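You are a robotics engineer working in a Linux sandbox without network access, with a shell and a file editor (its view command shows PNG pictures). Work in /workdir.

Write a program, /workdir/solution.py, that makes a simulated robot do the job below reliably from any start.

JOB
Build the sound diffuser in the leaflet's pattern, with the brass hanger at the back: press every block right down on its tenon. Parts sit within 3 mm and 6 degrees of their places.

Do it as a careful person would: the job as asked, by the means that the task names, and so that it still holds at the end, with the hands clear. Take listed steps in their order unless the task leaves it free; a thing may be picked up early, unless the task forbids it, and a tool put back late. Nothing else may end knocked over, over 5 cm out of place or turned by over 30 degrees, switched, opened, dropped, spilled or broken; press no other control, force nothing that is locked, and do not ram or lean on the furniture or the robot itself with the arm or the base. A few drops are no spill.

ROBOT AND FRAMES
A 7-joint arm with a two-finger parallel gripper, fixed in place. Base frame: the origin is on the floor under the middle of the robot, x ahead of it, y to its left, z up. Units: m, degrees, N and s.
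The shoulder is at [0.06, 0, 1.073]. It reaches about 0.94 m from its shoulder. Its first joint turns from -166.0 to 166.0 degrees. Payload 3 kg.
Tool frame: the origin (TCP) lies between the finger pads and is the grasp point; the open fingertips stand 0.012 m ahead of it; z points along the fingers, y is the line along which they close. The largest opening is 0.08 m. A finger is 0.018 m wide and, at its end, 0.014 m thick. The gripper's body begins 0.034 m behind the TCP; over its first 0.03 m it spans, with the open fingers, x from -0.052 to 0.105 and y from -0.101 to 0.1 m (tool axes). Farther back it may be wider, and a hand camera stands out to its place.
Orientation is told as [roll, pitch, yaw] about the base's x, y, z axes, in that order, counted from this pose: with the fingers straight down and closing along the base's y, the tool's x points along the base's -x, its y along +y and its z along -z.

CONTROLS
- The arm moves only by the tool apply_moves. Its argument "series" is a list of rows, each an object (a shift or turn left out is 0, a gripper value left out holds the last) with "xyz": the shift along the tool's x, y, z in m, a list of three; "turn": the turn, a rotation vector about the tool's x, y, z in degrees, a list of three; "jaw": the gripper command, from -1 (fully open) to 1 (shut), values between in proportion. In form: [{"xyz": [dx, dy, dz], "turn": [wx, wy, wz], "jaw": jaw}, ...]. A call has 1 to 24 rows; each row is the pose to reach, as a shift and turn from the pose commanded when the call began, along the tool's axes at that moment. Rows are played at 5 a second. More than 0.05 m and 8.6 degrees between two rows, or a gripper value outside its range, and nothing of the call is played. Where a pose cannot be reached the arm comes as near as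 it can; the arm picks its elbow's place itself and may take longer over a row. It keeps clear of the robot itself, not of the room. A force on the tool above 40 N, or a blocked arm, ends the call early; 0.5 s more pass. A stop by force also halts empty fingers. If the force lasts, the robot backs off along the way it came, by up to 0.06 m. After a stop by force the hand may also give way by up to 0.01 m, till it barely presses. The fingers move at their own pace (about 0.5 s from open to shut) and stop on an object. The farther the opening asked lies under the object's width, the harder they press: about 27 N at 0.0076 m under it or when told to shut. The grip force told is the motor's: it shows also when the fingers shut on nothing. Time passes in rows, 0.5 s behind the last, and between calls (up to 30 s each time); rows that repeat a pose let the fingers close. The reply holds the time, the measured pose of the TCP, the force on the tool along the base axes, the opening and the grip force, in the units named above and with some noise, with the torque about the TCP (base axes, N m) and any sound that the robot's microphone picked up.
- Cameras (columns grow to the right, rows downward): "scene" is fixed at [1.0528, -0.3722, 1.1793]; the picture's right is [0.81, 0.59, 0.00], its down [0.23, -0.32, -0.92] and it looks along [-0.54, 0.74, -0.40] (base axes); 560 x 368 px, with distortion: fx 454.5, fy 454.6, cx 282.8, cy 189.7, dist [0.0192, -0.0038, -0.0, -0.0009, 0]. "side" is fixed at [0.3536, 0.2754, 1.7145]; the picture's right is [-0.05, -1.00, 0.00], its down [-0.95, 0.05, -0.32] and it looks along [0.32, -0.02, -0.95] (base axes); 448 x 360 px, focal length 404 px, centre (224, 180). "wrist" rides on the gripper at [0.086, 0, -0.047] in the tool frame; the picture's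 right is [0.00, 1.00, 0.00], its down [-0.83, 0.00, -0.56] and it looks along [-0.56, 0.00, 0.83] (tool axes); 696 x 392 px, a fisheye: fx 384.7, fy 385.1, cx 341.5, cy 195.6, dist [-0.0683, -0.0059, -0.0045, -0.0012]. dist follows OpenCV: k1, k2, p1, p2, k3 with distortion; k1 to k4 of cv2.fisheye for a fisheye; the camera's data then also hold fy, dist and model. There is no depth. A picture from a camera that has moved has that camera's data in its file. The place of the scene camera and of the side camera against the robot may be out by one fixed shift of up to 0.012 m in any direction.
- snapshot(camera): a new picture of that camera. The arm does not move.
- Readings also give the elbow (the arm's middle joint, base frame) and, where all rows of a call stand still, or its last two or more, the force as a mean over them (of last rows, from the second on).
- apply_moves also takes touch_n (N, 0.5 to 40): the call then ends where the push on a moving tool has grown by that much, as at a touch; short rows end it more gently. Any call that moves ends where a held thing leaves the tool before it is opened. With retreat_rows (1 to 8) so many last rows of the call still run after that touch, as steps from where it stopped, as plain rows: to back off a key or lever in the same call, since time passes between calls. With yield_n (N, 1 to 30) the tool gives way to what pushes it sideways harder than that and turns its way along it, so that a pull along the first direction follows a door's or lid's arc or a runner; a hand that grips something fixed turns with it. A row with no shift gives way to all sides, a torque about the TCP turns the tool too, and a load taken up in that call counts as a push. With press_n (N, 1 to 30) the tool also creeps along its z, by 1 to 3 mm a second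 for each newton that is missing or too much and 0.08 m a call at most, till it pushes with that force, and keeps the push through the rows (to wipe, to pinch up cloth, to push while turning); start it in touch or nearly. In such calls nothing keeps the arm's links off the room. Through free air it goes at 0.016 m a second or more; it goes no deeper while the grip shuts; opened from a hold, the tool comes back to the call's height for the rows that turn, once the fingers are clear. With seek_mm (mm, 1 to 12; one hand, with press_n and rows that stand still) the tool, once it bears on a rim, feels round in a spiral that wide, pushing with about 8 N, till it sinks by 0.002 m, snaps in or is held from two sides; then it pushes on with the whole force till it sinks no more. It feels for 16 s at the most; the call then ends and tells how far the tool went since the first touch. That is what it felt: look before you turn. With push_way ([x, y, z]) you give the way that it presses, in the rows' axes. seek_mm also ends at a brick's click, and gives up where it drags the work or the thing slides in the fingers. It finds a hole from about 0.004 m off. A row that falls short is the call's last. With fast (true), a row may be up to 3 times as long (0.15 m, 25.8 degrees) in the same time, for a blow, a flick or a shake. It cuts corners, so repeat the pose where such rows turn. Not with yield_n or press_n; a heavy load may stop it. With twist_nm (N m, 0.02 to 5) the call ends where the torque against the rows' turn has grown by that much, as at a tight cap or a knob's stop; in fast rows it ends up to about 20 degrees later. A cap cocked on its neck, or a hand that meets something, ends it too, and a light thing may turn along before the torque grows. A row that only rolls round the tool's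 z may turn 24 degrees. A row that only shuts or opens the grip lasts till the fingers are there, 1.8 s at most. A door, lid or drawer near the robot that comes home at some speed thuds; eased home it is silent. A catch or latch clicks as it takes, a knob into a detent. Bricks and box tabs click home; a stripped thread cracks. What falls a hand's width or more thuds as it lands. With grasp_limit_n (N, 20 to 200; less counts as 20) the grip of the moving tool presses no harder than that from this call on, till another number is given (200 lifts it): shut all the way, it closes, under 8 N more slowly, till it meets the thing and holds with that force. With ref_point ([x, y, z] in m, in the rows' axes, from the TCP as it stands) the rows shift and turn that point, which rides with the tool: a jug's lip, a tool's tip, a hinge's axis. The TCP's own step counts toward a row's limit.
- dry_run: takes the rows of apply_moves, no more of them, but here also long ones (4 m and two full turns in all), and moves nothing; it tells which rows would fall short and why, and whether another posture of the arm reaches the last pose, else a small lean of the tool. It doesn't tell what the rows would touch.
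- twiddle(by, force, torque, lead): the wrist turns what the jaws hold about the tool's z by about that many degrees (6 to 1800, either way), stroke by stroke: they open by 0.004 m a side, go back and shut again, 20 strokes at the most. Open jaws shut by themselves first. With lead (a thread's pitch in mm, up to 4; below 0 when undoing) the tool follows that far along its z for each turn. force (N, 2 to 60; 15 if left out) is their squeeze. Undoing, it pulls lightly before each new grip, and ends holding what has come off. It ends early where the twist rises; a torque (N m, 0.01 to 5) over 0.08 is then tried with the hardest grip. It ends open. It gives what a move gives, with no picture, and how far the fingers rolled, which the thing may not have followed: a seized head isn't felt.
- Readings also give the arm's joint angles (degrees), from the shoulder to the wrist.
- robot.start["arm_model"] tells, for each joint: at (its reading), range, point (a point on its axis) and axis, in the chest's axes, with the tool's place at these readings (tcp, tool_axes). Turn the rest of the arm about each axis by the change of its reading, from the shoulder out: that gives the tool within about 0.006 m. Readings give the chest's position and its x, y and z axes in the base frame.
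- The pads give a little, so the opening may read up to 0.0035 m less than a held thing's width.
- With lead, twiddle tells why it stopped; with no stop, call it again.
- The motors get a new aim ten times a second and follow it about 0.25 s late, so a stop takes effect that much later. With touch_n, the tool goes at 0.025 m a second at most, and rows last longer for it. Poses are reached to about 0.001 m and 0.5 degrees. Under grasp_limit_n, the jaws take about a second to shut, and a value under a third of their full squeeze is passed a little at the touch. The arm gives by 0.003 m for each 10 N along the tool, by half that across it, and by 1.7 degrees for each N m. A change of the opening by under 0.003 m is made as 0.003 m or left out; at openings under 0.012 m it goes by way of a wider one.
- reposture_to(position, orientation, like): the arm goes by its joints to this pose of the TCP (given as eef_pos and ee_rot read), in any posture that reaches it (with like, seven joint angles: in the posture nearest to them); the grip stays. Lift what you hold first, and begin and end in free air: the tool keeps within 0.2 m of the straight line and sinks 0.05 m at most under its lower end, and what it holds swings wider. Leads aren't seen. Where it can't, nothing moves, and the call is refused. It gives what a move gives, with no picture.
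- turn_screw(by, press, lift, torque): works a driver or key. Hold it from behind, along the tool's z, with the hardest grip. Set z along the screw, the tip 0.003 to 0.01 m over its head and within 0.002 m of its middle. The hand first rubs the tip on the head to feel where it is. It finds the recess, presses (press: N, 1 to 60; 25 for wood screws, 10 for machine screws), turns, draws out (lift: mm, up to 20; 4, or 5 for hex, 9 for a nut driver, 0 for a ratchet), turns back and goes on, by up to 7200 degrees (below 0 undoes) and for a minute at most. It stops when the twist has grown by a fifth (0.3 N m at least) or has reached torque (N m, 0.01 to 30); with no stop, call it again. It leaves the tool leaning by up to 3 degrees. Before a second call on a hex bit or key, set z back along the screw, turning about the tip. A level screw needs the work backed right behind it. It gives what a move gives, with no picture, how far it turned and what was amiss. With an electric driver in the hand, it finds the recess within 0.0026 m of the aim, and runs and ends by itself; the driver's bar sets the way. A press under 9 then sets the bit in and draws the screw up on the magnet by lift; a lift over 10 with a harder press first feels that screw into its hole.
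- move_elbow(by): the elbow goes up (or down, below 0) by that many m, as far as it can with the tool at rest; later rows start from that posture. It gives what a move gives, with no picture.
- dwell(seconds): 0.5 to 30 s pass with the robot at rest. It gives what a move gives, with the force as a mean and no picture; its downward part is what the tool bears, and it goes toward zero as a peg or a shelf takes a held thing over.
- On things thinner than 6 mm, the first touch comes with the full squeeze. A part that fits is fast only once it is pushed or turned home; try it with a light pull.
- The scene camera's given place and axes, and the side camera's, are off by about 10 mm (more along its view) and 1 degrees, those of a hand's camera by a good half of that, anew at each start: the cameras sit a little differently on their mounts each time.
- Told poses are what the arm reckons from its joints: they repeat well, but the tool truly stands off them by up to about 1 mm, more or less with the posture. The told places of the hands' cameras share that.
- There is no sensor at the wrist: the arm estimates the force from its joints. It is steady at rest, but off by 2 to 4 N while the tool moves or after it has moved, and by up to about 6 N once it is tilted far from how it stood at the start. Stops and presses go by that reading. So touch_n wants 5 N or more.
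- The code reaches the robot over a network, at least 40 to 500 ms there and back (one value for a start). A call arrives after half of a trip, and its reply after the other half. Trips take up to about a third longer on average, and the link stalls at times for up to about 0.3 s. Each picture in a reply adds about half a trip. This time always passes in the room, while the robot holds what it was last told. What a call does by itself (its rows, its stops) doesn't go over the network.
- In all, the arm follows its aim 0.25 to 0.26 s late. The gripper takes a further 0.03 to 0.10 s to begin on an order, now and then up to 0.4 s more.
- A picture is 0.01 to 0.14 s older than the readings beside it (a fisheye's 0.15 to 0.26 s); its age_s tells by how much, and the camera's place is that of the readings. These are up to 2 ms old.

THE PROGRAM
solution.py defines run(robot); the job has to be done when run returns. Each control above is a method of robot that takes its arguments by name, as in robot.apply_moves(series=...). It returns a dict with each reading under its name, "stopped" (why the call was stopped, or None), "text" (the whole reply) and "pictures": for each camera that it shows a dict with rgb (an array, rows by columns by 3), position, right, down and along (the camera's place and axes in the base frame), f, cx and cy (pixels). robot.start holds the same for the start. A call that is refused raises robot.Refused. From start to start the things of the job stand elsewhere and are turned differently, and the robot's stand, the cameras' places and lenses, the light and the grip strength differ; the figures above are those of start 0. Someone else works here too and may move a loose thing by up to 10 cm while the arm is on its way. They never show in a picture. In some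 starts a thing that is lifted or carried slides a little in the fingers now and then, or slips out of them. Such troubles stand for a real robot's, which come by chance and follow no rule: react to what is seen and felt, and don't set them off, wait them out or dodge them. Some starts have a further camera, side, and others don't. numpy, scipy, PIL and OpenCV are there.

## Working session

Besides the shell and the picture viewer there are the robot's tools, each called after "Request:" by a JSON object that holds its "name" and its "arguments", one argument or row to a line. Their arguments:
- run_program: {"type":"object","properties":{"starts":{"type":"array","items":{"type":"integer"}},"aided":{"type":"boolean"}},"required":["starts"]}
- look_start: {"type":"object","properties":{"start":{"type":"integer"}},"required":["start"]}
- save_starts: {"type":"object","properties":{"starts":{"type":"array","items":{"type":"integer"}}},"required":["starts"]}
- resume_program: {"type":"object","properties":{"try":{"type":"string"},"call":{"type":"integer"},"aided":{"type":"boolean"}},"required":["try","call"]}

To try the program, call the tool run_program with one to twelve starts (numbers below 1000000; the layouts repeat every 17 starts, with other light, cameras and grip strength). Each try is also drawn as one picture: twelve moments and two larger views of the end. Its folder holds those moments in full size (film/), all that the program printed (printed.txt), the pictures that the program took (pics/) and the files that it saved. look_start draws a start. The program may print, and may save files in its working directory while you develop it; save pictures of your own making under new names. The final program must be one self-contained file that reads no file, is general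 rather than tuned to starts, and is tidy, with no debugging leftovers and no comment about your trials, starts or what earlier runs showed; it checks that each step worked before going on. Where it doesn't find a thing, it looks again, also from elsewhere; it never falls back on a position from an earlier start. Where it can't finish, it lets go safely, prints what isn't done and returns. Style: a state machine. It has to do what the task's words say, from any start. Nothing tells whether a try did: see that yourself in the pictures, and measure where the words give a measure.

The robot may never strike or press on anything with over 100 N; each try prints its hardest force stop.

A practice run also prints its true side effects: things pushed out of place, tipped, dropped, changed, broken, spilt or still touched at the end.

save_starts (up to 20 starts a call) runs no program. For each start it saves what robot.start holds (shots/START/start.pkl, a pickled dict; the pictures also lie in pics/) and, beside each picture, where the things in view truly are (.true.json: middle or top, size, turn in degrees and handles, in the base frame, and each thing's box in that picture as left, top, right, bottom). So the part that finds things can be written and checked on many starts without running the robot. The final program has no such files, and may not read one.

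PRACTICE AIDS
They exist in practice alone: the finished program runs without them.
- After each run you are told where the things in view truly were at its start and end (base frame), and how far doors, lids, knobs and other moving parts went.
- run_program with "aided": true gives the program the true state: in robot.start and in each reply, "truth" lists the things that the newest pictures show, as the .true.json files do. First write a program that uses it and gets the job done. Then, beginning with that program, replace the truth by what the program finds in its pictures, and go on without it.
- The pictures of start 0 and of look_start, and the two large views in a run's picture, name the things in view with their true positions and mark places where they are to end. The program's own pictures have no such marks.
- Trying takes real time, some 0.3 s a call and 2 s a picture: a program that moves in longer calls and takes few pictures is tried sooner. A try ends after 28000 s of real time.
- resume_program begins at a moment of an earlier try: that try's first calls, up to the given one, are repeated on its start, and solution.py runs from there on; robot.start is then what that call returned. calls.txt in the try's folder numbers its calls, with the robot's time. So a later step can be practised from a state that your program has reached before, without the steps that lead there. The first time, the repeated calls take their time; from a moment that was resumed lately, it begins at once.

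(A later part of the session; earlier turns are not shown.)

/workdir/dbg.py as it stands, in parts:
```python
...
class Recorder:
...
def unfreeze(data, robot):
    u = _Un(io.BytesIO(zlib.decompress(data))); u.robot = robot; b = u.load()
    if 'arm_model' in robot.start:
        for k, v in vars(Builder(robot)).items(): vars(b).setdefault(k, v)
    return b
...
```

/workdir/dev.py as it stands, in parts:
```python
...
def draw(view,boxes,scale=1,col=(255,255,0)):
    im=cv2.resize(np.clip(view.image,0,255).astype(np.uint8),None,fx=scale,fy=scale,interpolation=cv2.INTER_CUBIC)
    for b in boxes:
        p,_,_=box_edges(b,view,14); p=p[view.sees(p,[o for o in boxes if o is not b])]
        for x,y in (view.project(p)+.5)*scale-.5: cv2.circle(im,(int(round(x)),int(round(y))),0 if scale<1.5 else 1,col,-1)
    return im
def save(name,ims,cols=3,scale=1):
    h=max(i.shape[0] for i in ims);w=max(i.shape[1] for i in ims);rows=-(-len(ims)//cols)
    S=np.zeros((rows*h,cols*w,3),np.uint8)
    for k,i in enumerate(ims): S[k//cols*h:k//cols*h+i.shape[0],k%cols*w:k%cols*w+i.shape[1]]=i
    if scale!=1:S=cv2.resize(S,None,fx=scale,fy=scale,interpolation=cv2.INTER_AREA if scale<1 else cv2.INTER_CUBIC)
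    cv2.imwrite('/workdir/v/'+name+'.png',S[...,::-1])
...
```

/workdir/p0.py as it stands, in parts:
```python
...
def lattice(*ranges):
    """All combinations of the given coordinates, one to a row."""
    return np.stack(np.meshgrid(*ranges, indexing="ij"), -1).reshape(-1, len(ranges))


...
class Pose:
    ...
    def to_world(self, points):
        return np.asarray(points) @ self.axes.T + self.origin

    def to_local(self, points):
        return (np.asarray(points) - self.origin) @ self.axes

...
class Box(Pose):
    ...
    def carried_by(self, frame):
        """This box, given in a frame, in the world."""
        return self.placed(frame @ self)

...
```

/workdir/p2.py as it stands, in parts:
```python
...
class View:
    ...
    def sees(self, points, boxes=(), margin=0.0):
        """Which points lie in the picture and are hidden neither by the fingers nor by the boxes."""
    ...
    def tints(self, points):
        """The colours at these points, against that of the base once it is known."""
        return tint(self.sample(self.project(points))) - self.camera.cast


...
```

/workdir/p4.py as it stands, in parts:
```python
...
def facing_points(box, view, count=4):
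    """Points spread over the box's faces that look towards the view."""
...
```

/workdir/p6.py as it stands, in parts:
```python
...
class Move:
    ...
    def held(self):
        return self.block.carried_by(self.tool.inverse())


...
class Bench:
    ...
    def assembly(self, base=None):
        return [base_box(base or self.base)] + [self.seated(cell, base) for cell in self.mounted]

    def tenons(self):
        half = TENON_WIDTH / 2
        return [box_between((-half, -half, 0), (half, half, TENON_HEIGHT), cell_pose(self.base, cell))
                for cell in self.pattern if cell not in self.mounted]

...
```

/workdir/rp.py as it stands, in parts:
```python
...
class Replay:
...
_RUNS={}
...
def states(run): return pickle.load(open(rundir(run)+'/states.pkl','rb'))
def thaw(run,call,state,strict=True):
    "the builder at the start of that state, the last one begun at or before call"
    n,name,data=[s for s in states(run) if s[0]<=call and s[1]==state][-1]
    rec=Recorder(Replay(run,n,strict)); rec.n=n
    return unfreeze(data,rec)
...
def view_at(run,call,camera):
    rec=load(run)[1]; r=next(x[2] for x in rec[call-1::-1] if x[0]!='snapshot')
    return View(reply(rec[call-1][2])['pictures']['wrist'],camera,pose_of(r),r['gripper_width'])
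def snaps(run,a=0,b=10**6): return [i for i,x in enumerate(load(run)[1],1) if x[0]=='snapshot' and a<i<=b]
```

Request:
{"name": "resume_program", "arguments": {
  "try": "runs/010_start2",
  "call": 52,
  "aided": true
}}

```text
start 2: the program ran to its end; ended at 552 s after 241 calls; force stops 3, the hardest at 40 N; side effects: none; picture: runs/013_start2/film.png
truly, at the start (base frame, m): orange block middle [0.479, 0.585, 0.77], turned -33.0 degrees; teal block middle [0.756, 0.156, 0.775], turned -44.0 degrees; cream block middle [0.409, 0.39, 0.788], turned -48.0 degrees; black block middle [0.684, 0.213, 0.763], turned -60.0 degrees; black block middle [0.754, 0.045, 0.763], turned -47.0 degrees; cream block middle [0.354, 0.445, 0.788], turned -42.0 degrees; orange block middle [0.36, 0.572, 0.77], turned 25.0 degrees; teal block middle [0.757, 0.268, 0.775], turned -41.0 degrees; cream block middle [0.466, 0.446, 0.788], turned -45.0 degrees; black block middle [0.82, 0.109, 0.763], turned -87.0 degrees; teal block middle [0.282, 0.474, 0.77], turned 68.0 degrees; orange block middle [0.699, 0.1, 0.8], turned -48.0 degrees; teal block middle [0.513, 0.493, 0.77], turned -148.0 degrees; orange block middle [0.644, 0.155, 0.8], turned -47.0 degrees; black block middle [0.812, 0.213, 0.763], turned -42.0 degrees; cream block middle [0.41, 0.482, 0.77], turned 54.0 degrees
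truly, at the end (base frame, m): orange block middle [0.479, 0.585, 0.77], turned -33.0 degrees; teal block middle [0.756, 0.156, 0.775], turned -44.0 degrees; cream block middle [0.409, 0.39, 0.788], turned -48.0 degrees; black block middle [0.684, 0.213, 0.763], turned -60.0 degrees; black block middle [0.55, 0.395, 0.781], turned -45.0 degrees; cream block middle [0.354, 0.445, 0.788], turned -42.0 degrees; orange block middle [0.36, 0.572, 0.77], turned 25.0 degrees; teal block middle [0.168, 0.564, 0.767], turned -45.0 degrees; cream block middle [0.466, 0.446, 0.788], turned -45.0 degrees; black block middle [0.82, 0.109, 0.763], turned -87.0 degrees; teal block middle [0.282, 0.475, 0.77], turned 68.0 degrees; orange block middle [0.699, 0.1, 0.8], turned -48.0 degrees; teal block middle [0.513, 0.493, 0.77], turned -148.0 degrees; orange block middle [0.644, 0.155, 0.8], turned -47.0 degrees; black block middle [0.813, 0.213, 0.763], turned -42.0 degrees; cream block middle [0.41, 0.482, 0.77], turned 55.0 degrees
-1 0 0 DROP(5:) -1 -1 -1 -1 -2 -2 -2 -2 24 0 -2 -2 -2 -2 -2 -2 -2 0 0 0 -1 -2 -1 0 0 -2 1 0 1 0 0 7
mounted 1 setbacks 0 grasps 2 calls 241 real 791
```

```bash
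cd /workdir; cat > /tmp/a.py <<'E'
exec(open('/workdir/rp.py').read()); _ECHO=False
b=thaw('010_start8',65,'search'); S=snaps('010_start8',65,90)
save('a',[draw(view_at('010_start8',c,b.camera),[]) for c in S[:4]],2,.8)
print(S, b.bench.base.to_local(b.doubts))
import collections
T=collections.defaultdict(list)
for run in ('010_start8','010_start2','010_start7','010_start4'):
    ST=states(run)
    for (n,name,data),nx in list(zip(ST,ST[1:])):
        if name not in('approach','insert'): continue
        b=unfreeze(data,Recorder(Replay(run,n)))
        for c in snaps(run,n,nx[0])[:1]:
            v=view_at(run,c,b.camera); B=b.bench; boxes=B.loose+B.assembly()+B.tenons()+([b.held.carried_by(v.tool)] if b.held else [])
            for k in boxes:
                nm='base' if k.half[0]>.1 else 'tenon' if k.half[0]<.01 else k.colour
                if nm in('base','tenon','cream'):
                    p=facing_points(k,v,6 if nm!='tenon' else 2); p=p[v.sees(p,[o for o in boxes if o is not k],.003 if nm!='tenon' else 0)]; T[run,nm].append(v.tints(p))
            p=B.base.to_world(lattice(np.arange(-.4,.4,.03),[-.17,-.15,.16],[-.026])); p=p[v.sees(p,boxes,.004)]; T[run,'table'].append(v.tints(p))
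    _RUNS.clear()
for k in sorted(T,key=lambda k:k[::-1]): t=np.vstack(T[k]); print(k,len(t),np.percentile(t,[10,50,90],axis=0).T.round(2).tolist())
E
python3 /tmp/a.py
```

```text
[70, 72, 74, 76, 80, 82, 84, 87, 90] [[ 0.1127 -0.0236  0.1324]]
('010_start2', 'base') 961 [[-0.08, 0.01, 0.06], [-0.24, -0.11, 0.02], [-1.19, -0.8, -0.23]]
('010_start4', 'base') 620 [[-0.06, 0.01, 0.07], [-0.22, -0.08, 0.04], [-1.26, -0.69, -0.2]]
('010_start7', 'base') 490 [[-0.05, 0.01, 0.07], [-0.2, -0.09, 0.04], [-1.21, -0.69, -0.13]]
('010_start8', 'base') 174 [[-0.05, 0.0, 0.07], [-0.26, -0.11, 0.02], [-1.07, -0.69, 0.06]]
('010_start2', 'cream') 3585 [[-0.13, -0.1, -0.06], [-0.03, 0.06, 0.12], [-0.64, 0.06, 0.37]]
('010_start4', 'cream') 3004 [[-0.12, -0.09, -0.05], [-0.01, 0.07, 0.13], [-0.69, 0.07, 0.34]]
('010_start7', 'cream') 2917 [[-0.12, -0.09, -0.05], [-0.01, 0.07, 0.14], [-0.71, 0.02, 0.28]]
('010_start8', 'cream') 130 [[-0.13, -0.1, -0.06], [-0.04, 0.02, 0.11], [-0.74, -0.24, 0.3]]
('010_start2', 'table') 1072 [[-0.11, -0.1, -0.08], [0.07, 0.1, 0.14], [0.12, 0.27, 0.4]]
('010_start4', 'table') 648 [[-0.11, -0.09, -0.08], [0.07, 0.11, 0.16], [0.07, 0.27, 0.39]]
('010_start7', 'table') 771 [[-0.1, -0.08, -0.07], [0.08, 0.11, 0.17], [0.07, 0.23, 0.39]]
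('010_start8', 'table') 236 [[-0.11, -0.1, -0.08], [0.06, 0.1, 0.13], [0.14, 0.27, 0.36]]
('010_start2', 'tenon') 1460 [[-0.07, -0.02, 0.04], [-0.09, 0.01, 0.08], [-0.85, -0.22, 0.15]]
('010_start4', 'tenon') 1268 [[-0.07, -0.02, 0.03], [-0.07, 0.02, 0.08], [-0.86, -0.23, 0.17]]
('010_start7', 'tenon') 1139 [[-0.06, -0.01, 0.06], [-0.11, 0.01, 0.09], [-0.97, -0.32, 0.15]]
('010_start8', 'tenon') 620 [[-0.07, -0.01, 0.04], [-0.11, -0.01, 0.06], [-0.58, -0.12, 0.19]]
```

View /workdir/v/a.png

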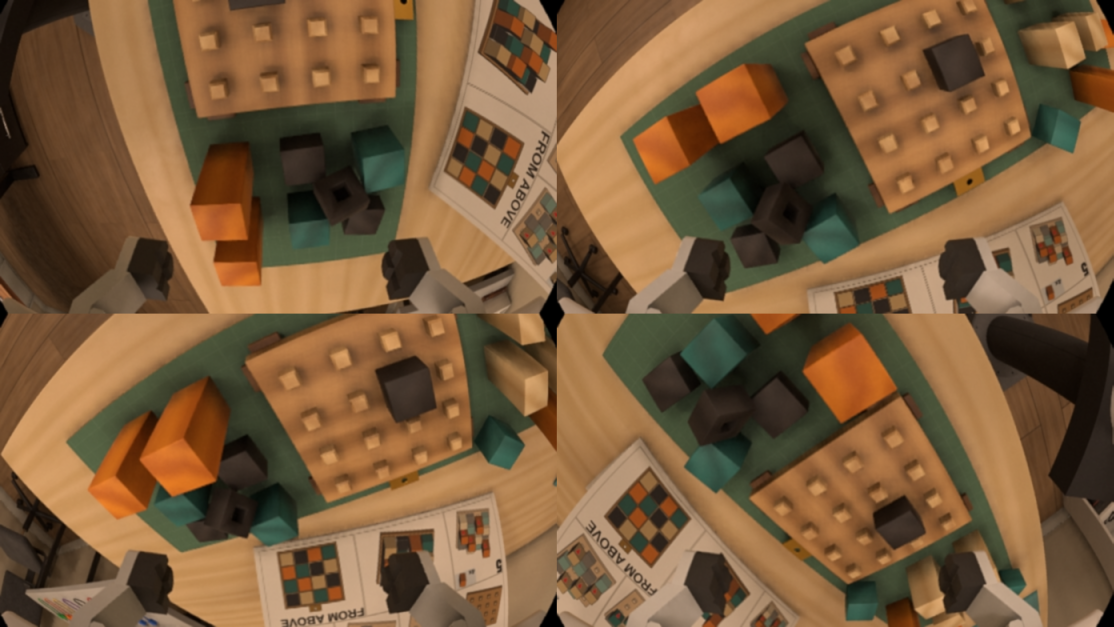

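```bash
cd /workdir && ls && wc -l p?.py dbg.py && cat build.sh
```

```text
__pycache__
build.sh
calib_exp.py
collect.py
dbg.py
dev.py
ed.py
exp.py
lib0.py
p0.py
p1.py
p2.py
p3.py
p4.py
p5.py
p6.py
p7.py
pics
pp.py
rep.py
rp.py
runs
sheet.py
shots
solution.py
start0
t_col.py
t_dbg.py
t_dbg2.py
t_end.py
t_find.py
t_lab.py
t_leaf.py
t_plan.py
t_prop.py
t_survey.py
v
x0.npy
  218 p0.py
  163 p1.py
  230 p2.py
  104 p3.py
  170 p4.py
  117 p5.py
  310 p6.py
  390 p7.py
    4 pp.py
   86 dbg.py
 1792 total
#!/bin/sh
# build.sh [final | extra.py]
cd /workdir; if [ "$1" = final ]; then cat p[0-9].py > solution.py; else cat p[0-9].py dbg.py $1 > solution.py; fi; python3 -m py_compile solution.py && wc -l solution.py
```

```bash
cd /workdir && cat p0.py p1.py
```

```text
"""Builds the sound diffuser shown on the leaflet, using the hand camera alone.

The program finds the base, calibrates the camera on it, reads the pattern and surveys the blocks.
It then mounts them in the leaflet's order, short to tall. Blocks that are in the hand's way are
parked, and lying ones are stood up first. Units are metres, newtons and, for angles, degrees.
"""
import itertools
from dataclasses import dataclass, field, replace
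from enum import Enum, auto

import cv2
import numpy as np
from scipy.optimize import least_squares, minimize
from scipy.spatial.transform import Rotation

# The kit. The colours stand in the order of the leaflet's steps.
HEIGHTS = {"black": 0.030, "teal": 0.055, "cream": 0.080, "orange": 0.105}
BLOCK_WIDTH, BEVEL = 0.045, 0.0003
MORTISE_WIDTH = 0.018
BASE_WIDTH, BASE_THICKNESS = 0.204, 0.018
GRID, PITCH = 4, 0.048
TENON_WIDTH, TENON_HEIGHT = 0.016, 0.014
MAT_THICKNESS = 0.008
WORK_AREA = ((-0.52, 0.54), (-0.25, 0.28))  # to the right of and behind the base's middle
BENCH_HEIGHTS = np.arange(0.70, 0.84, 0.02)

# Redness, blueness and lightness against the base's wood, and their spreads. All bare wood is "cream".
TINTS = {"black": ((-0.19, 0.27, -1.30), (0.09, 0.11, 0.50)),
         "teal": ((-0.82, 0.31, -0.70), (0.13, 0.07, 0.60)),
         "cream": ((-0.07, 0.06, 0.00), (0.06, 0.10, 0.52)),
         "orange": ((0.28, -0.52, -0.50), (0.08, 0.24, 0.60)),
         "mat": ((-0.51, 0.19, -0.55), (0.04, 0.04, 0.35)),
         "paper": ((-0.22, 0.36, 0.30), (0.04, 0.06, 0.25))}

# The hand, in the tool frame.
MAX_OPENING = 0.08
RELEASE_OPENING = BLOCK_WIDTH + 0.006
FINGERTIP = 0.012
CAMERA_PLACE = np.array([0.0858, 0.0, -0.0473])
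CAMERA_SLANT = 34.2
FINGER_PARTS = [((-0.0095, 0.000, -0.012), (0.0095, 0.0145, FINGERTIP)),
                ((-0.0105, 0.004, -0.022), (0.0105, 0.0210, -0.010)),
                ((-0.0105, 0.008, -0.036), (0.0105, 0.0270, -0.020))]
HAND_PARTS = [((-0.025, -0.101, -0.047), (0.025, 0.101, -0.034)),
              ((-0.034, -0.104, -0.105), (0.034, 0.104, -0.047)),
              ((-0.053, -0.017, -0.090), (-0.028, 0.017, -0.043)),
              ((0.072, -0.016, -0.085), (0.113, 0.016, -0.048)),
              ((0.030, -0.007, -0.105), (0.085, 0.007, -0.065)),
              ((-0.046, -0.104, -0.145), (0.046, 0.104, -0.100)),
              ((-0.050, -0.050, -0.260), (0.050, 0.050, -0.145))]
GRIP_PITCHES = (0, -12, 12, -25, 25, -35, 35, -45, 45, -55, 55)
FINGERS_DOWN = np.diag([-1.0, 1.0, -1.0])
UP = np.array([0.0, 0.0, 1.0])


# ---------------------------------------------------------------------------------------------
# Geometry
# ---------------------------------------------------------------------------------------------

def unit(vector):
    return vector / np.linalg.norm(vector, axis=-1, keepdims=True)


def turn(rotation_vector):
    """The matrix of a rotation vector given in degrees."""
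    return cv2.Rodrigues(np.radians(np.asarray(rotation_vector, float)))[0]


def turn_between(axes_from, axes_to):
    """The rotation vector, in degrees about the base axes, that takes one frame to another."""
    return Rotation.from_matrix(axes_to @ axes_from.T).as_rotvec(degrees=True)


def swing(direction_from, direction_to):
    """The shortest rotation vector that takes one unit vector to another."""
    axis = np.cross(direction_from, direction_to)
    sine = np.linalg.norm(axis)
    return axis * np.degrees(np.arctan2(sine, direction_from @ direction_to)) / max(sine, 1e-12)


def heading_of(vector):
    return np.degrees(np.arctan2(vector[1], vector[0]))


def towards(heading):
    return np.array([np.cos(np.radians(heading)), np.sin(np.radians(heading)), 0.0])


def wrap(angle, period=360.0):
    return (angle + period / 2) % period - period / 2


def lattice(*ranges):
    """All combinations of the given coordinates, one to a row."""
    return np.stack(np.meshgrid(*ranges, indexing="ij"), -1).reshape(-1, len(ranges))


@dataclass(eq=False)
class Pose:
    """A frame: its origin, and its axes as the columns of a matrix."""
    origin: np.ndarray
    axes: np.ndarray

    def to_world(self, points):
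        return np.asarray(points) @ self.axes.T + self.origin

    def to_local(self, points):
        return (np.asarray(points) - self.origin) @ self.axes

    def __matmul__(self, other):
        return Pose(self.to_world(other.origin), self.axes @ other.axes)

    def inverse(self):
        return Pose(-self.origin @ self.axes, self.axes.T)

    def moved(self, shift=(0, 0, 0), rotation=(0, 0, 0)):
        """Shifted, and turned about its own origin, both in base axes."""
        return replace(self, origin=self.origin + shift, axes=turn(rotation) @ self.axes)

    def raised(self, height):
        return self.moved(UP * height)


@dataclass(eq=False)
class Box(Pose):
    half: np.ndarray

    def placed(self, pose):
        return replace(self, origin=pose.origin, axes=pose.axes)

    def carried_by(self, frame):
        """This box, given in a frame, in the world."""
        return self.placed(frame @ self)

    def grown(self, margin):
        return replace(self, half=self.half + margin)

    def corners(self):
        return self.to_world(lattice((-1, 1), (-1, 1), (-1, 1)) * self.half)

    def rise(self):
        """Half of its extent along the vertical."""
        return np.abs(self.axes[2]) @ self.half

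    def contains(self, points, margin=0.0):
        return (np.abs(self.to_local(points)) <= self.half + margin).all(-1)


def gaps(boxes, others, sweep=(0, 0, 0)):
    """At least how far each box, swept along a vector, stays from each other one; below 0 they overlap."""
    def stacked(group):
        return (np.array([box.origin for box in group]), np.array([box.axes.T for box in group]),
                np.array([box.half for box in group]))

    (origin_a, axes_a, half_a), (origin_b, axes_b, half_b) = stacked(boxes), stacked(others)
    half_sweep = np.asarray(sweep) / 2
    offsets = origin_a[:, None] + half_sweep - origin_b
    span_a, span_b = (half_a[:, None] @ np.abs(axes_a)), (half_b[:, None] @ np.abs(axes_b))[:, 0]
    result = (np.abs(offsets) - span_a - span_b - np.abs(half_sweep)).max(-1)
    a, b = np.nonzero(result < 0.03)
    crossed = np.cross(axes_a[a, :, None], axes_b[b, None]).reshape(-1, 9, 3)
    ways = unit(np.concatenate([axes_a[a], axes_b[b], crossed + 1e-9], 1))
    apart = np.abs(ways @ offsets[a, b, :, None])
    apart -= np.abs(ways @ axes_a[a].swapaxes(1, 2)) @ half_a[a, :, None]
    apart -= np.abs(ways @ axes_b[b].swapaxes(1, 2)) @ half_b[b, :, None]
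    result[a, b] = np.maximum(result[a, b], (apart[..., 0] - np.abs(ways @ half_sweep)).max(-1))
    return result


def box_between(low, high, frame=None):
    """The box with these opposite corners in a frame."""
    low, high = np.array(low, float), np.array(high, float)
    box = Box((low + high) / 2, np.eye(3), np.abs(high - low) / 2)
    return box if frame is None else box.carried_by(frame)


@dataclass(eq=False)
class Block(Box):
    """Its z axis runs from the mortise to the top, once ends_known says that this was seen."""
    colour: str
    ends_known: bool = False
    setbacks: int = 0

    @classmethod
    def of(cls, colour, origin, axes):
        half = np.array([BLOCK_WIDTH, BLOCK_WIDTH, HEIGHTS[colour]]) / 2
        return cls(np.array(origin, float), axes, half, colour)

    def move_to(self, pose):
        self.origin, self.axes = pose.origin, Rotation.from_matrix(pose.axes).as_matrix()

    def upright(self):
        return self.axes[2, 2] > 0.7

    def lean(self):
        """The rotation vector that would lay its lowest face level."""
        k = np.argmax(np.abs(self.axes[2]))
        return swing(self.axes[:, k] * np.sign(self.axes[2, k]), UP)


def tool_axes(heading, pitch=0.0):
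    """The tool's axes with the camera facing along heading; pitch leans the hand that way."""
    return turn(UP * heading) @ turn([0, pitch, 0]) @ FINGERS_DOWN


def finger_boxes(tool, opening):
    """Both fingers, each as its pad and its slanted root."""
    return [box_between(*((np.array(part) + [0, opening / 2, 0]) * [1, side, 1]), tool)
            for side in (-1, 1) for part in FINGER_PARTS]


def body_boxes(tool):
    """The hand behind the fingers, with some room to spare."""
    return [box_between(*part, tool).grown(0.003) for part in HAND_PARTS]


def hand_boxes(tool, opening):
    return finger_boxes(tool, opening) + body_boxes(tool)

# ---------------------------------------------------------------------------------------------
# The arm
# ---------------------------------------------------------------------------------------------

class Chain:
    """The arm's kinematics, to tell beforehand what it reaches and where its wrist will be."""
    LEAST_ELBOW_BEND, LEAST_WRIST_BEND = 36.0, 2.0
    RESERVE = np.array([4, 4, 4, 6, 4, 10, 4])  # kept at the places of work, for the ways there

    def __init__(self, start):
        model = start["arm_model"]
        chest = Pose(np.array(start["chest position"]), np.array(start["chest axes"]).T)
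        self.zero = np.array(model["at"])
        self.points = chest.to_world(model["point"])
        self.axes = unit(np.array(model["axis"]) @ chest.axes.T)
        self.tool = chest @ Pose(np.array(model["tcp"]), np.array(model["tool_axes"]).T)
        self.shoulder = self.points[1]
        self.roll_middle = np.mean(model["range"][6])
        self.low, self.high = (np.array(model["range"]) + [2, -2]).T
        self.low[3], self.low[5] = self.LEAST_ELBOW_BEND, self.LEAST_WRIST_BEND

    def forward(self, joints):
        """The tool's pose, and a point on and the direction of each joint's axis."""
        link = Pose(np.zeros(3), np.eye(3))
        points, axes = [], []
        for point, axis, angle in zip(self.points, self.axes, joints - self.zero):
            points.append(link.to_world(point))
            axes.append(link.axes @ axis)
            rotation = turn(axis * angle)
            link = link @ Pose(point - rotation @ point, rotation)
        return link @ self.tool, np.array(points), np.array(axes)

    def solve(self, pose, joints, at_ease=False):
        """The joints nearest to the given ones that reach pose, or None. At ease, the elbow is up."""
        reserve = self.RESERVE * at_ease
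        for _ in range(25):
            tool, points, axes = self.forward(joints)
            error = np.r_[pose.origin - tool.origin, 0.3 * cv2.Rodrigues(pose.axes @ tool.axes.T)[0][:, 0]]
            jacobian = np.vstack([np.cross(axes, tool.origin - points).T, 0.3 * axes.T])
            if at_ease:
                error = np.r_[error, -0.1 * np.radians(joints[2])]
                jacobian = np.vstack([jacobian, 0.1 * np.eye(7)[2]])
            if np.abs(error).max() < 3e-4:
                return joints if ((joints > self.low + reserve) & (joints < self.high - reserve)).all() else None
            damped = jacobian @ jacobian.T + 2e-4 * np.eye(len(error))
            step = np.degrees(jacobian.T @ np.linalg.solve(damped, error))
            joints = joints + step * min(1.0, 25.0 / np.abs(step).max())
        return None

    def posture(self, pose):
        """The elbow-up joints for a pose, or None where it is out of easy reach."""
        bearing = self.bearing(pose.origin)
        return self.solve(pose, np.array([bearing, 25, 0, 105, 0, 55, bearing - self.split(pose)[0]]), True)

    def can_follow(self, poses, joints):
        """Whether the tool can go through the poses. The first few may lie at a limit that it is leaving."""
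        leaving = True
        for count, pose in enumerate(poses):
            solved = self.solve(pose, joints)
            if solved is not None:
                joints, leaving = solved, False
            elif not leaving or count > 5:
                return False
        return not leaving

    def forearm(self, joints):
        """A box round the forearm and the wrist."""
        _, points, axes = self.forward(joints)
        along = axes[4] * np.sign(axes[4] @ (points[5] - points[3]))
        frame = Pose(points[5], np.array([along, axes[5], np.cross(along, axes[5])]).T)
        return box_between((-0.3, -0.1, -0.06), (0.06, 0.1, 0.06), frame)

    def bearing(self, point):
        return heading_of(point - self.shoulder)

    def distance(self, points):
        return np.linalg.norm((points - self.shoulder)[..., :2], axis=-1)

    def split(self, pose):
        """The tool's heading, unwrapped as the last joint must turn, and its lean off the vertical."""
        lean = swing(-UP, pose.axes[:, 2])
        middle = self.bearing(pose.origin) - self.roll_middle
        heading = middle + wrap(heading_of(-(turn(-lean) @ pose.axes)[:, 0]) - middle)
        return heading, turn(-UP * heading) @ lean

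    def between(self, start, end, step=0.04, step_angle=7.5):
        """Evenly spaced poses on the straight way from start to end, without start itself."""
        (heading0, lean0), (heading1, lean1) = self.split(start), self.split(end)
        angle = np.hypot(heading1 - heading0, np.linalg.norm(lean1 - lean0))
        count = int(np.ceil(max(np.linalg.norm(end.origin - start.origin) / step, angle / step_angle, 1)))
        return [Pose(start.origin + t * (end.origin - start.origin),
                     turn(UP * (heading0 + t * (heading1 - heading0))) @ turn(lean0 + t * (lean1 - lean0))
                     @ FINGERS_DOWN)
                for t in np.arange(1, count + 1) / count]

    def through(self, waypoints, step=0.04):
        """The poses from the first waypoint on through the others, with a pause at each."""
        poses = []
        for start, end in zip(waypoints, waypoints[1:]):
            if np.abs(start.origin - end.origin).max() > 1e-5 or np.abs(start.axes - end.axes).max() > 1e-4:
                poses += self.between(start, end, step) + [end]
        return poses or [waypoints[-1]]


class Arm:
    """Sends moves, and keeps track of the commanded pose and the newest readings."""
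    MAX_ROWS = 24
    DRIFT_GAIN = 0.25  # how far each reading draws the reckoned pose towards it

    def __init__(self, robot):
        self.robot = robot
        self.chain = Chain(robot.start)
        self.snaps = 0
        self._note(robot.start)
        self.aim = self.pose

    def _note(self, reply):
        rotation = Rotation.from_euler("xyz", reply["ee_rot"], degrees=True).as_matrix()
        self.pose = Pose(np.array(reply["eef_pos"]), rotation @ FINGERS_DOWN)
        self.joints = np.array(reply["joint angles"])
        self.force = np.array(reply["force"])
        self.opening = reply["gripper_width"]
        self.stopped = reply["stopped"]
        self.snaps += any(line.startswith("heard") and "snap" in line for line in reply["text"].split("\n"))

    def miss(self, pose):
        """How far the tool stands off a pose, as a distance and an angle."""
        return (np.linalg.norm(pose.origin - self.pose.origin),
                np.linalg.norm(turn_between(self.pose.axes, pose.axes)))

    def play(self, poses, opening=None, **options):
        """Goes through the poses, one to a row. Tells whether it got through without a stop."""
        for first in range(0, len(poses), self.MAX_ROWS):
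            part = poses[first:first + self.MAX_ROWS]
            rows = [{"xyz": self.aim.to_local(pose.origin).tolist(),
                     "turn": (turn_between(self.aim.axes, pose.axes) @ self.aim.axes).tolist()} for pose in part]
            if opening is not None:
                rows = [dict(row, jaw=float(np.clip(1 - 2 * opening / MAX_OPENING, -1, 1))) for row in rows]
            self._note(self.robot.apply_moves(series=rows, **options))
            goal = Pose(part[-1].origin, part[-1].axes)
            distance, angle = self.miss(goal)
            if self.stopped or distance > 0.007 or angle > 3.5:
                self.aim = self.pose
                return False
            self.aim = goal.moved(self.DRIFT_GAIN * (self.pose.origin - goal.origin),
                                  self.DRIFT_GAIN * turn_between(goal.axes, self.pose.axes))
        return True

    def go(self, *waypoints, opening=None, step=0.04, **options):
        """Goes straight from waypoint to waypoint, coming to rest at each."""
        return self.play(self.chain.through((self.aim,) + waypoints, step), opening, **options)

    def set_jaws(self, opening):
        self.play([self.aim], opening)

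    def raise_elbow(self):
        if abs(self.joints[2]) > 15:
            self._note(self.robot.move_elbow(by=0.3))

    def picture(self):
        return self.robot.snapshot(camera="wrist")["pictures"]["wrist"]
```

```bash
cd /workdir && cat p2.py p3.py
```

```text
# ---------------------------------------------------------------------------------------------
# Pictures, and fitting boxes to them
# ---------------------------------------------------------------------------------------------

@dataclass
class Camera:
    """What is learnt about the hand camera: its true place in its told frame, and its colour cast."""
    mount: Pose = field(default_factory=lambda: Pose(np.zeros(3), np.eye(3)))
    cast: np.ndarray = field(default_factory=lambda: np.zeros(3))


class View:
    """One picture of the hand camera."""
    WIDEST_RAY = np.radians(57)

    def __init__(self, picture, camera, tool, opening):
        self.camera = camera
        self.image = cv2.GaussianBlur(picture["rgb"].astype(np.float32), (0, 0), 0.7)
        self.size = np.array(self.image.shape[1::-1])
        self.told = Pose(tool.to_world(CAMERA_PLACE), np.array([picture["right"], picture["down"], picture["along"]]).T)
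        self.focal = np.array([picture["f"], picture["fy"]])
        self.centre = np.array([picture["cx"], picture["cy"]])
        self.distortion = np.r_[picture["dist"][::-1], 1.0]
        self.tool = tool
        self.hand = finger_boxes(tool, opening)

    @property
    def eye(self):
        return self.told @ self.camera.mount

    def project(self, points):
        local = self.eye.to_local(points)
        radius = np.hypot(local[..., 0], local[..., 1]) + 1e-12
        angle = np.minimum(np.arctan2(radius, local[..., 2]), 1.3)
        scale = angle * np.polyval(self.distortion, angle ** 2) / radius
        return local[..., :2] * scale[..., None] * self.focal + self.centre

    def rays(self, pixels):
        """The unit directions in which these pixels look."""
        flat = (pixels - self.centre) / self.focal
        radius = np.linalg.norm(flat, axis=-1, keepdims=True) + 1e-12
        angles = np.linspace(0, 1.3, 400)
        angle = np.interp(radius, angles * np.polyval(self.distortion, angles ** 2), angles)
        return np.concatenate([flat / radius * np.sin(angle), np.cos(angle)], -1) @ self.eye.axes.T

    def sees(self, points, boxes=(), margin=0.0):
        """Which points lie in the picture and are hidden neither by the fingers nor by the boxes."""
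        shape, points = points.shape[:-1], points.reshape(-1, 3)
        eye, pixels = self.eye, self.project(points)
        rays = points - eye.origin
        seen = ((pixels > 3) & (pixels < self.size - 4)).all(-1)
        seen &= unit(rays) @ eye.axes[:, 2] > np.cos(self.WIDEST_RAY)
        hiding = [(box, 0.002) for box in self.hand] + [(box, margin) for box in boxes]
        places = np.array([box.origin for box, _ in hiding]) - eye.origin
        axes = np.array([box.axes for box, _ in hiding])
        halves = np.array([box.half + grown for box, grown in hiding])
        near_miss = (places ** 2).sum(1) - (unit(rays) @ places.T) ** 2 < (halves ** 2).sum(1)
        point, box = np.nonzero(near_miss & seen[:, None])
        middle = np.einsum("bi,bij->bj", places, axes)[box]
        local = np.einsum("bi,bij->bj", rays[point], axes[box]) + 1e-12
        low, high = (middle - halves[box]) / local, (middle + halves[box]) / local
        near, far = np.minimum(low, high).max(-1), np.maximum(low, high).min(-1)
        seen[point[(near < far) & (near > 0) & (near < 0.985)]] = False
        return seen.reshape(shape)

    def sample(self, pixels, image=None):
        """The picture's values at pixels of any shape."""
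        image = self.image if image is None else image
        flat = pixels.reshape(-1, 2).astype(np.float32)
        padded = np.pad(flat, ((0, 512 - len(flat) % 512), (0, 0))).reshape(-1, 512, 2)
        values = cv2.remap(image, padded, None, cv2.INTER_LINEAR, borderMode=cv2.BORDER_REPLICATE)
        return values.reshape((-1,) + image.shape[2:])[:len(flat)].reshape(pixels.shape[:-1] + image.shape[2:])

    def tints(self, points):
        """The colours at these points, against that of the base once it is known."""
        return tint(self.sample(self.project(points))) - self.camera.cast


def tint(rgb):
    """Colours as redness, blueness and lightness, all on a log scale."""
    logs = np.log(rgb + 4.0)
    return np.stack([logs[..., 0] - logs[..., 1], logs[..., 2] - logs[..., 1], logs.mean(-1)], -1)


def looks_like(tints, name):
    """Which of the tints are nearer to this material's than to any other's."""
    middles, spreads = np.array(list(TINTS.values()), np.float32).transpose(1, 0, 2)
    distances = (((tints[..., None, :] - middles) / spreads) ** 2).sum(-1)
    index = list(TINTS).index(name)
    return ((distances + 2 * np.log(spreads).sum(-1)).argmin(-1) == index) & (distances[..., index] < 25)


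class Edges:
    """Points on a model's edges in one view, each with the picture's contrast along a line across it."""
    STEP = 0.5

    def __init__(self, view, points, directions, reach):
        self.view, self.points = view, points
        self.pixels = view.project(points)
        along = unit(view.project(points + 1e-4 * directions) - self.pixels)
        self.normals = along[:, ::-1] * [-1, 1]
        count = int(np.ceil(reach / self.STEP))
        self.offsets = np.arange(-count, count + 1) * self.STEP
        across = np.arange(-count - 2, count + 3) * self.STEP
        lines = self.pixels[:, None] + self.normals[:, None] * across[:, None]
        profile = view.sample(lines[:, :, None] + along[:, None, None] * np.array([-2.0, 0, 2.0])[:, None]).mean(2)
        jump = profile[:, 4:] - profile[:, :-4]
        grey = jump.mean(-1, keepdims=True)
        self.slope = np.sqrt(grey[..., 0] ** 2 + 3 * ((jump - grey) ** 2).sum(-1))
        self.contrast = self.slope / ((profile[:, 4:] + profile[:, :-4]).mean(-1) / 2 + 25)

    def motion(self, pivot):
        """How each point moves across its edge, in pixels, per metre and degree of the model's motion."""
        nudged = self.view.project(self.points[:, None] + 1e-5 * np.eye(3)) - self.pixels[:, None]
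        shift = (nudged * self.normals[:, None]).sum(-1) / 1e-5
        return np.hstack([shift, np.radians(np.cross(self.points - pivot, shift))])

    def nearest(self, spread):
        """For each point the offset of the likeliest edge nearby, and that edge's contrast."""
        middle = self.slope[:, 1:-1]
        peaks = (middle >= self.slope[:, :-2]) & (middle > self.slope[:, 2:])
        merit = peaks * np.sqrt(self.contrast[:, 1:-1]) * np.exp(-0.5 * (self.offsets[1:-1] / spread) ** 2)
        rows, best = np.arange(len(merit)), merit.argmax(1) + 1
        before, at, after = (self.slope[rows, best + k] for k in (-1, 0, 1))
        between = np.clip(0.5 * (before - after) / np.minimum(before - 2 * at + after, -1e-6), -0.5, 0.5)
        return self.offsets[best] + between * self.STEP, self.contrast[rows, best] * (merit.max(1) > 0)


def clarity(contrast):
    """How surely a contrast is an edge, from 0 to 1."""
    return contrast ** 2 / (contrast ** 2 + 0.07 ** 2)


def box_edges(box, view, count, bevel=0.0):
    """Points on the box's edges that face the view, their directions, and which are on its outline."""
    eye = box.to_local(view.eye.origin)
    spots = (np.arange(count) + 0.5) / count * 1.8 - 0.9
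    points, directions, outline = [], [], []
    for a, b, c in ((0, 1, 2), (1, 2, 0), (2, 0, 1)):
        for side_b, side_c in itertools.product((-1, 1), repeat=2):
            facing = np.array([side_b * eye[b] - box.half[b], side_c * eye[c] - box.half[c]]) / np.linalg.norm(eye)
            if facing.max() > 0 and not 0 < facing.min() < 0.1:
                edge = np.empty((count, 3))
                edge[:, a] = spots * box.half[a]
                edge[:, b], edge[:, c] = side_b * (box.half[b] - bevel), side_c * (box.half[c] - bevel)
                points.append(edge)
                directions += [box.axes[:, a]] * count
                outline += [facing.min() <= 0] * count
    return box.to_world(np.vstack(points)), np.array(directions), np.array(outline)


def fit(model, edges_of, views, freedom, search=True):
    """Moves a model onto the pictures' edges.

    edges_of(model, view) gives the visible edge points, their directions and their weights.
    freedom is a matrix whose columns are the shifts and turns by which the model may be off.
    """
    def measure(reach):
        found = [(view,) + edges_of(model, view) for view in views]
        found = [(Edges(view, points, directions, reach), weights)
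                 for view, points, directions, weights in found if len(points)]
        if not found:
            return None
        return ([edges for edges, _ in found], np.concatenate([weights for _, weights in found]),
                np.vstack([edges.motion(model.origin) for edges, _ in found]) @ freedom)

    def shifted(amounts):
        change = freedom @ amounts
        return model.moved(change[:3], change[3:])

    total = np.zeros(freedom.shape[1])
    measured = measure(2.0) if search else None
    if measured:
        edges, weights, motion = measure(min(40.0, 3 + np.percentile(np.abs(measured[2]).sum(1), 80)))
        total = best_alignment(np.vstack([clarity(e.contrast) for e in edges]) * weights[:, None], motion)
        model = shifted(total)
    for spread in (2.0, 1.2, 0.8):
        measured = measure(2 * spread + 1)
        if not measured:
            break
        edges, weights, motion = measured
        offsets, contrast = np.hstack([e.nearest(spread) for e in edges])
        step = np.zeros_like(total)
        for _ in range(4):
            trust = weights * clarity(contrast) / (1 + ((offsets - motion @ step) / (0.6 * spread)) ** 2)
            weighted = motion.T * trust
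            step = np.linalg.solve(weighted @ motion + 4 * np.eye(len(total)), weighted @ offsets - total)
        total, model = total + step, shifted(step)
    return model


def best_alignment(merit, motion):
    """The motion, each part between -1 and 1, that brings the most points onto edges."""
    generator = np.random.default_rng(0)
    rows, middle = np.arange(len(merit)), merit.shape[1] // 2
    leaders = np.zeros((1, motion.shape[1]))
    for span, blur, keep in ((1.0, 0.12, 8), (0.3, 0.06, 4), (0.12, 0.03, 1)):
        soft = cv2.GaussianBlur(merit.astype(np.float32), (0, 1), max(1.0, blur * middle))
        soft[:, [0, -1]] = 0
        tries = np.repeat(leaders, 1200 // len(leaders), 0)
        tries = np.vstack([leaders, tries + generator.uniform(-span, span, tries.shape)])
        columns = np.clip(np.rint(tries @ motion.T / Edges.STEP).astype(int) + middle, 0, 2 * middle)
        leaders = tries[np.argsort(-soft[rows, columns].sum(1))[:keep]]
    return leaders[0]


def support(model, edges_of, views):
    """The share of a model's visible edge points that lie on an edge, and how many are visible."""
    met = total = 0.0
    for view in views:
        points, directions, weights = edges_of(model, view)
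        if len(points):
            offsets, contrast = Edges(view, points, directions, 3.0).nearest(1.5)
            met += weights @ (clarity(contrast) * np.exp(-(offsets / 1.7) ** 4))
            total += weights.sum()
    return met / max(total, 1e-6), total


def freedom_of(x=0.0, y=0.0, z=0.0, roll=0.0, pitch=0.0, yaw=0.0, axes=np.eye(3), lever=np.zeros(3)):
    """The freedom matrix for shifts along and turns about some axes; lever runs from the pivot to the model."""
    amounts = np.array([x, y, z, roll, pitch, yaw])
    matrix = np.kron(np.eye(2), axes)
    matrix[:3, 3:] = np.radians(np.cross(axes.T, lever).T)
    return (matrix * amounts)[:, amounts > 0]


def plan_points(frame, us, vs, height=0.0):
    """A level grid of points in a frame, with rows along v and columns along u."""
    return frame.to_world(np.stack(np.broadcast_arrays(us[None], vs[:, None], height), -1))

# ---------------------------------------------------------------------------------------------
# The base. Its frame lies in the middle of its top: u to the right, v towards the hanger.
# ---------------------------------------------------------------------------------------------

def base_box(base):
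    return box_between((-BASE_WIDTH / 2, -BASE_WIDTH / 2, -BASE_THICKNESS), (BASE_WIDTH / 2, BASE_WIDTH / 2, 0), base)


def cell_pose(base, cell):
    """The foot of a tenon. Rows count from the hanger, columns from the left."""
    row, column = np.array(cell) - (GRID - 1) / 2
    return base @ Pose(np.array([column * PITCH, -row * PITCH, 0.0]), np.eye(3))


def rim_edges(base, view, boxes=()):
    """The base's top edges where they stand clear against the mat, or its own side."""
    eye = base.to_local(view.eye.origin)
    spots = np.linspace(-0.96, 0.96, 25) * BASE_WIDTH / 2
    points, directions, weights = [], [], []
    for heading in (0, 90, 180, 270):
        out, along = towards(heading), towards(heading + 90)
        facing = (eye @ out - BASE_WIDTH / 2) / eye[2]
        if not 0 < facing < 0.2:
            points.append(out * BASE_WIDTH / 2 + spots[:, None] * along - UP * 2 * BEVEL)
            directions += [base.axes @ along] * len(spots)
            weights += [1.0 if facing <= 0 else 0.25] * len(spots)
    points = base.to_world(np.vstack(points))
    seen = view.sees(points, boxes, 0.002)
    return points[seen], np.array(directions)[seen], np.array(weights)[seen]


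def spot_base(view):
    """Looks for a wooden square on green with a brass tab at one side. Gives its frame or None."""
    cell = 0.004
    span = np.arange(-0.5, 0.5, cell)
    offsets = np.arange(-34, 35) * cell
    eye = view.eye
    wood_redness = np.percentile(view.tints(eye.origin + view.rays(lattice(*map(np.arange, view.size))[::50]))[:, 0], 65)
    best_score, best = 0.0, None
    for height in BENCH_HEIGHTS:
        aim = eye.origin + eye.axes[:, 2] * (height - eye.origin[2]) / eye.axes[2, 2]
        points = plan_points(Pose(aim, np.eye(3)), span, span)
        seen, redness = view.sees(points), view.tints(points)[..., 0] - wood_redness
        wood, green = np.float32(seen & (redness > -0.16)), np.float32(seen & (redness < -0.24))
        for heading in range(0, 90, 5):
            c, s = towards(heading)[:2]
            ring = np.maximum(np.abs(c * offsets + s * offsets[:, None]), np.abs(c * offsets[:, None] - s * offsets))
            ring -= BASE_WIDTH / 2
            inside, outside = np.float32(ring < 0) * (1 + 4 * (ring > -0.012)), np.float32((ring > 0.002) & (ring < 0.018))
            score = cv2.filter2D(wood, -1, inside / inside.sum()) * cv2.filter2D(green, -1, outside / outside.sum())
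            if score.max() > best_score:
                best_score = score.max()
                best = Pose(points.reshape(-1, 3)[score.argmax()], turn(UP * heading))
    if best_score < 0.4:
        return None
    base = fit(best, rim_edges, [view], freedom_of(0.008, 0.008, 0.015, yaw=4))
    if support(base, rim_edges, [view])[0] < 0.55:
        return None
    sides = [base.moved(rotation=UP * heading) for heading in (0, 90, 180, 270)]
    tab = lattice((-0.014, -0.009, 0.009, 0.014), BASE_WIDTH / 2 + np.array([0.010, 0.014, 0.018]), [-0.014])
    yellowness = [-np.percentile(view.tints(side.to_world(tab))[:, 1], 30) for side in sides]
    order = np.argsort(yellowness)
    return sides[order[-1]] if yellowness[order[-1]] - yellowness[order[-2]] > 0.2 else None


def calibrate(camera, base, views):
    """Finds the camera's true place on the hand, and its colour cast, together with the base's pose.

    Gives the base and the typical miss in pixels.
    """
    first = base

    def unpack(x):
        camera.mount = Pose(x[:3] / 1000, turn(x[3:6]))
        return first.moved(x[6:9] / 1000, UP * x[9])

    x = np.r_[camera.mount.origin * 1000, turn_between(np.eye(3), camera.mount.axes), np.zeros(4)]
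    settled = [fit(base, rim_edges, [view], freedom_of(0.012, 0.012, 0.012, yaw=3)) for view in views]
    for spread in (1.5, 1.5, 1.0):
        matches = []
        for view, seen_as in zip(views, settled):
            points, directions, weights = rim_edges(seen_as, view)
            if len(points) >= 25 and support(seen_as, rim_edges, [view])[0] > 0.5:
                edges = Edges(view, points, directions, 4.0)
                offsets, contrast = edges.nearest(spread)
                matches.append((view, seen_as.to_local(points), edges.pixels + edges.normals * offsets[:, None],
                                edges.normals * np.sqrt(weights * clarity(contrast))[:, None]))
        if len(matches) < 3:
            return first, np.inf

        def misses(x):
            frame = unpack(x)
            found = [((view.project(frame.to_world(points)) - pixels) * normals).sum(1)
                     for view, points, pixels, normals in matches]
            return np.concatenate(found + [x[:3] / 10, x[3:6]])

        result = least_squares(misses, x, loss="soft_l1", f_scale=0.4)
        x = result.x
        settled = [unpack(x)] * len(views)
    board = settled[0].to_world(lattice(*[np.linspace(-0.44, 0.44, 15) * BASE_WIDTH] * 2, [0]))
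    camera.cast = camera.cast + np.median(np.vstack([view.tints(board)[view.sees(board)] for view in views]), 0)
    return settled[0], np.percentile(np.abs(result.fun), 70)
```

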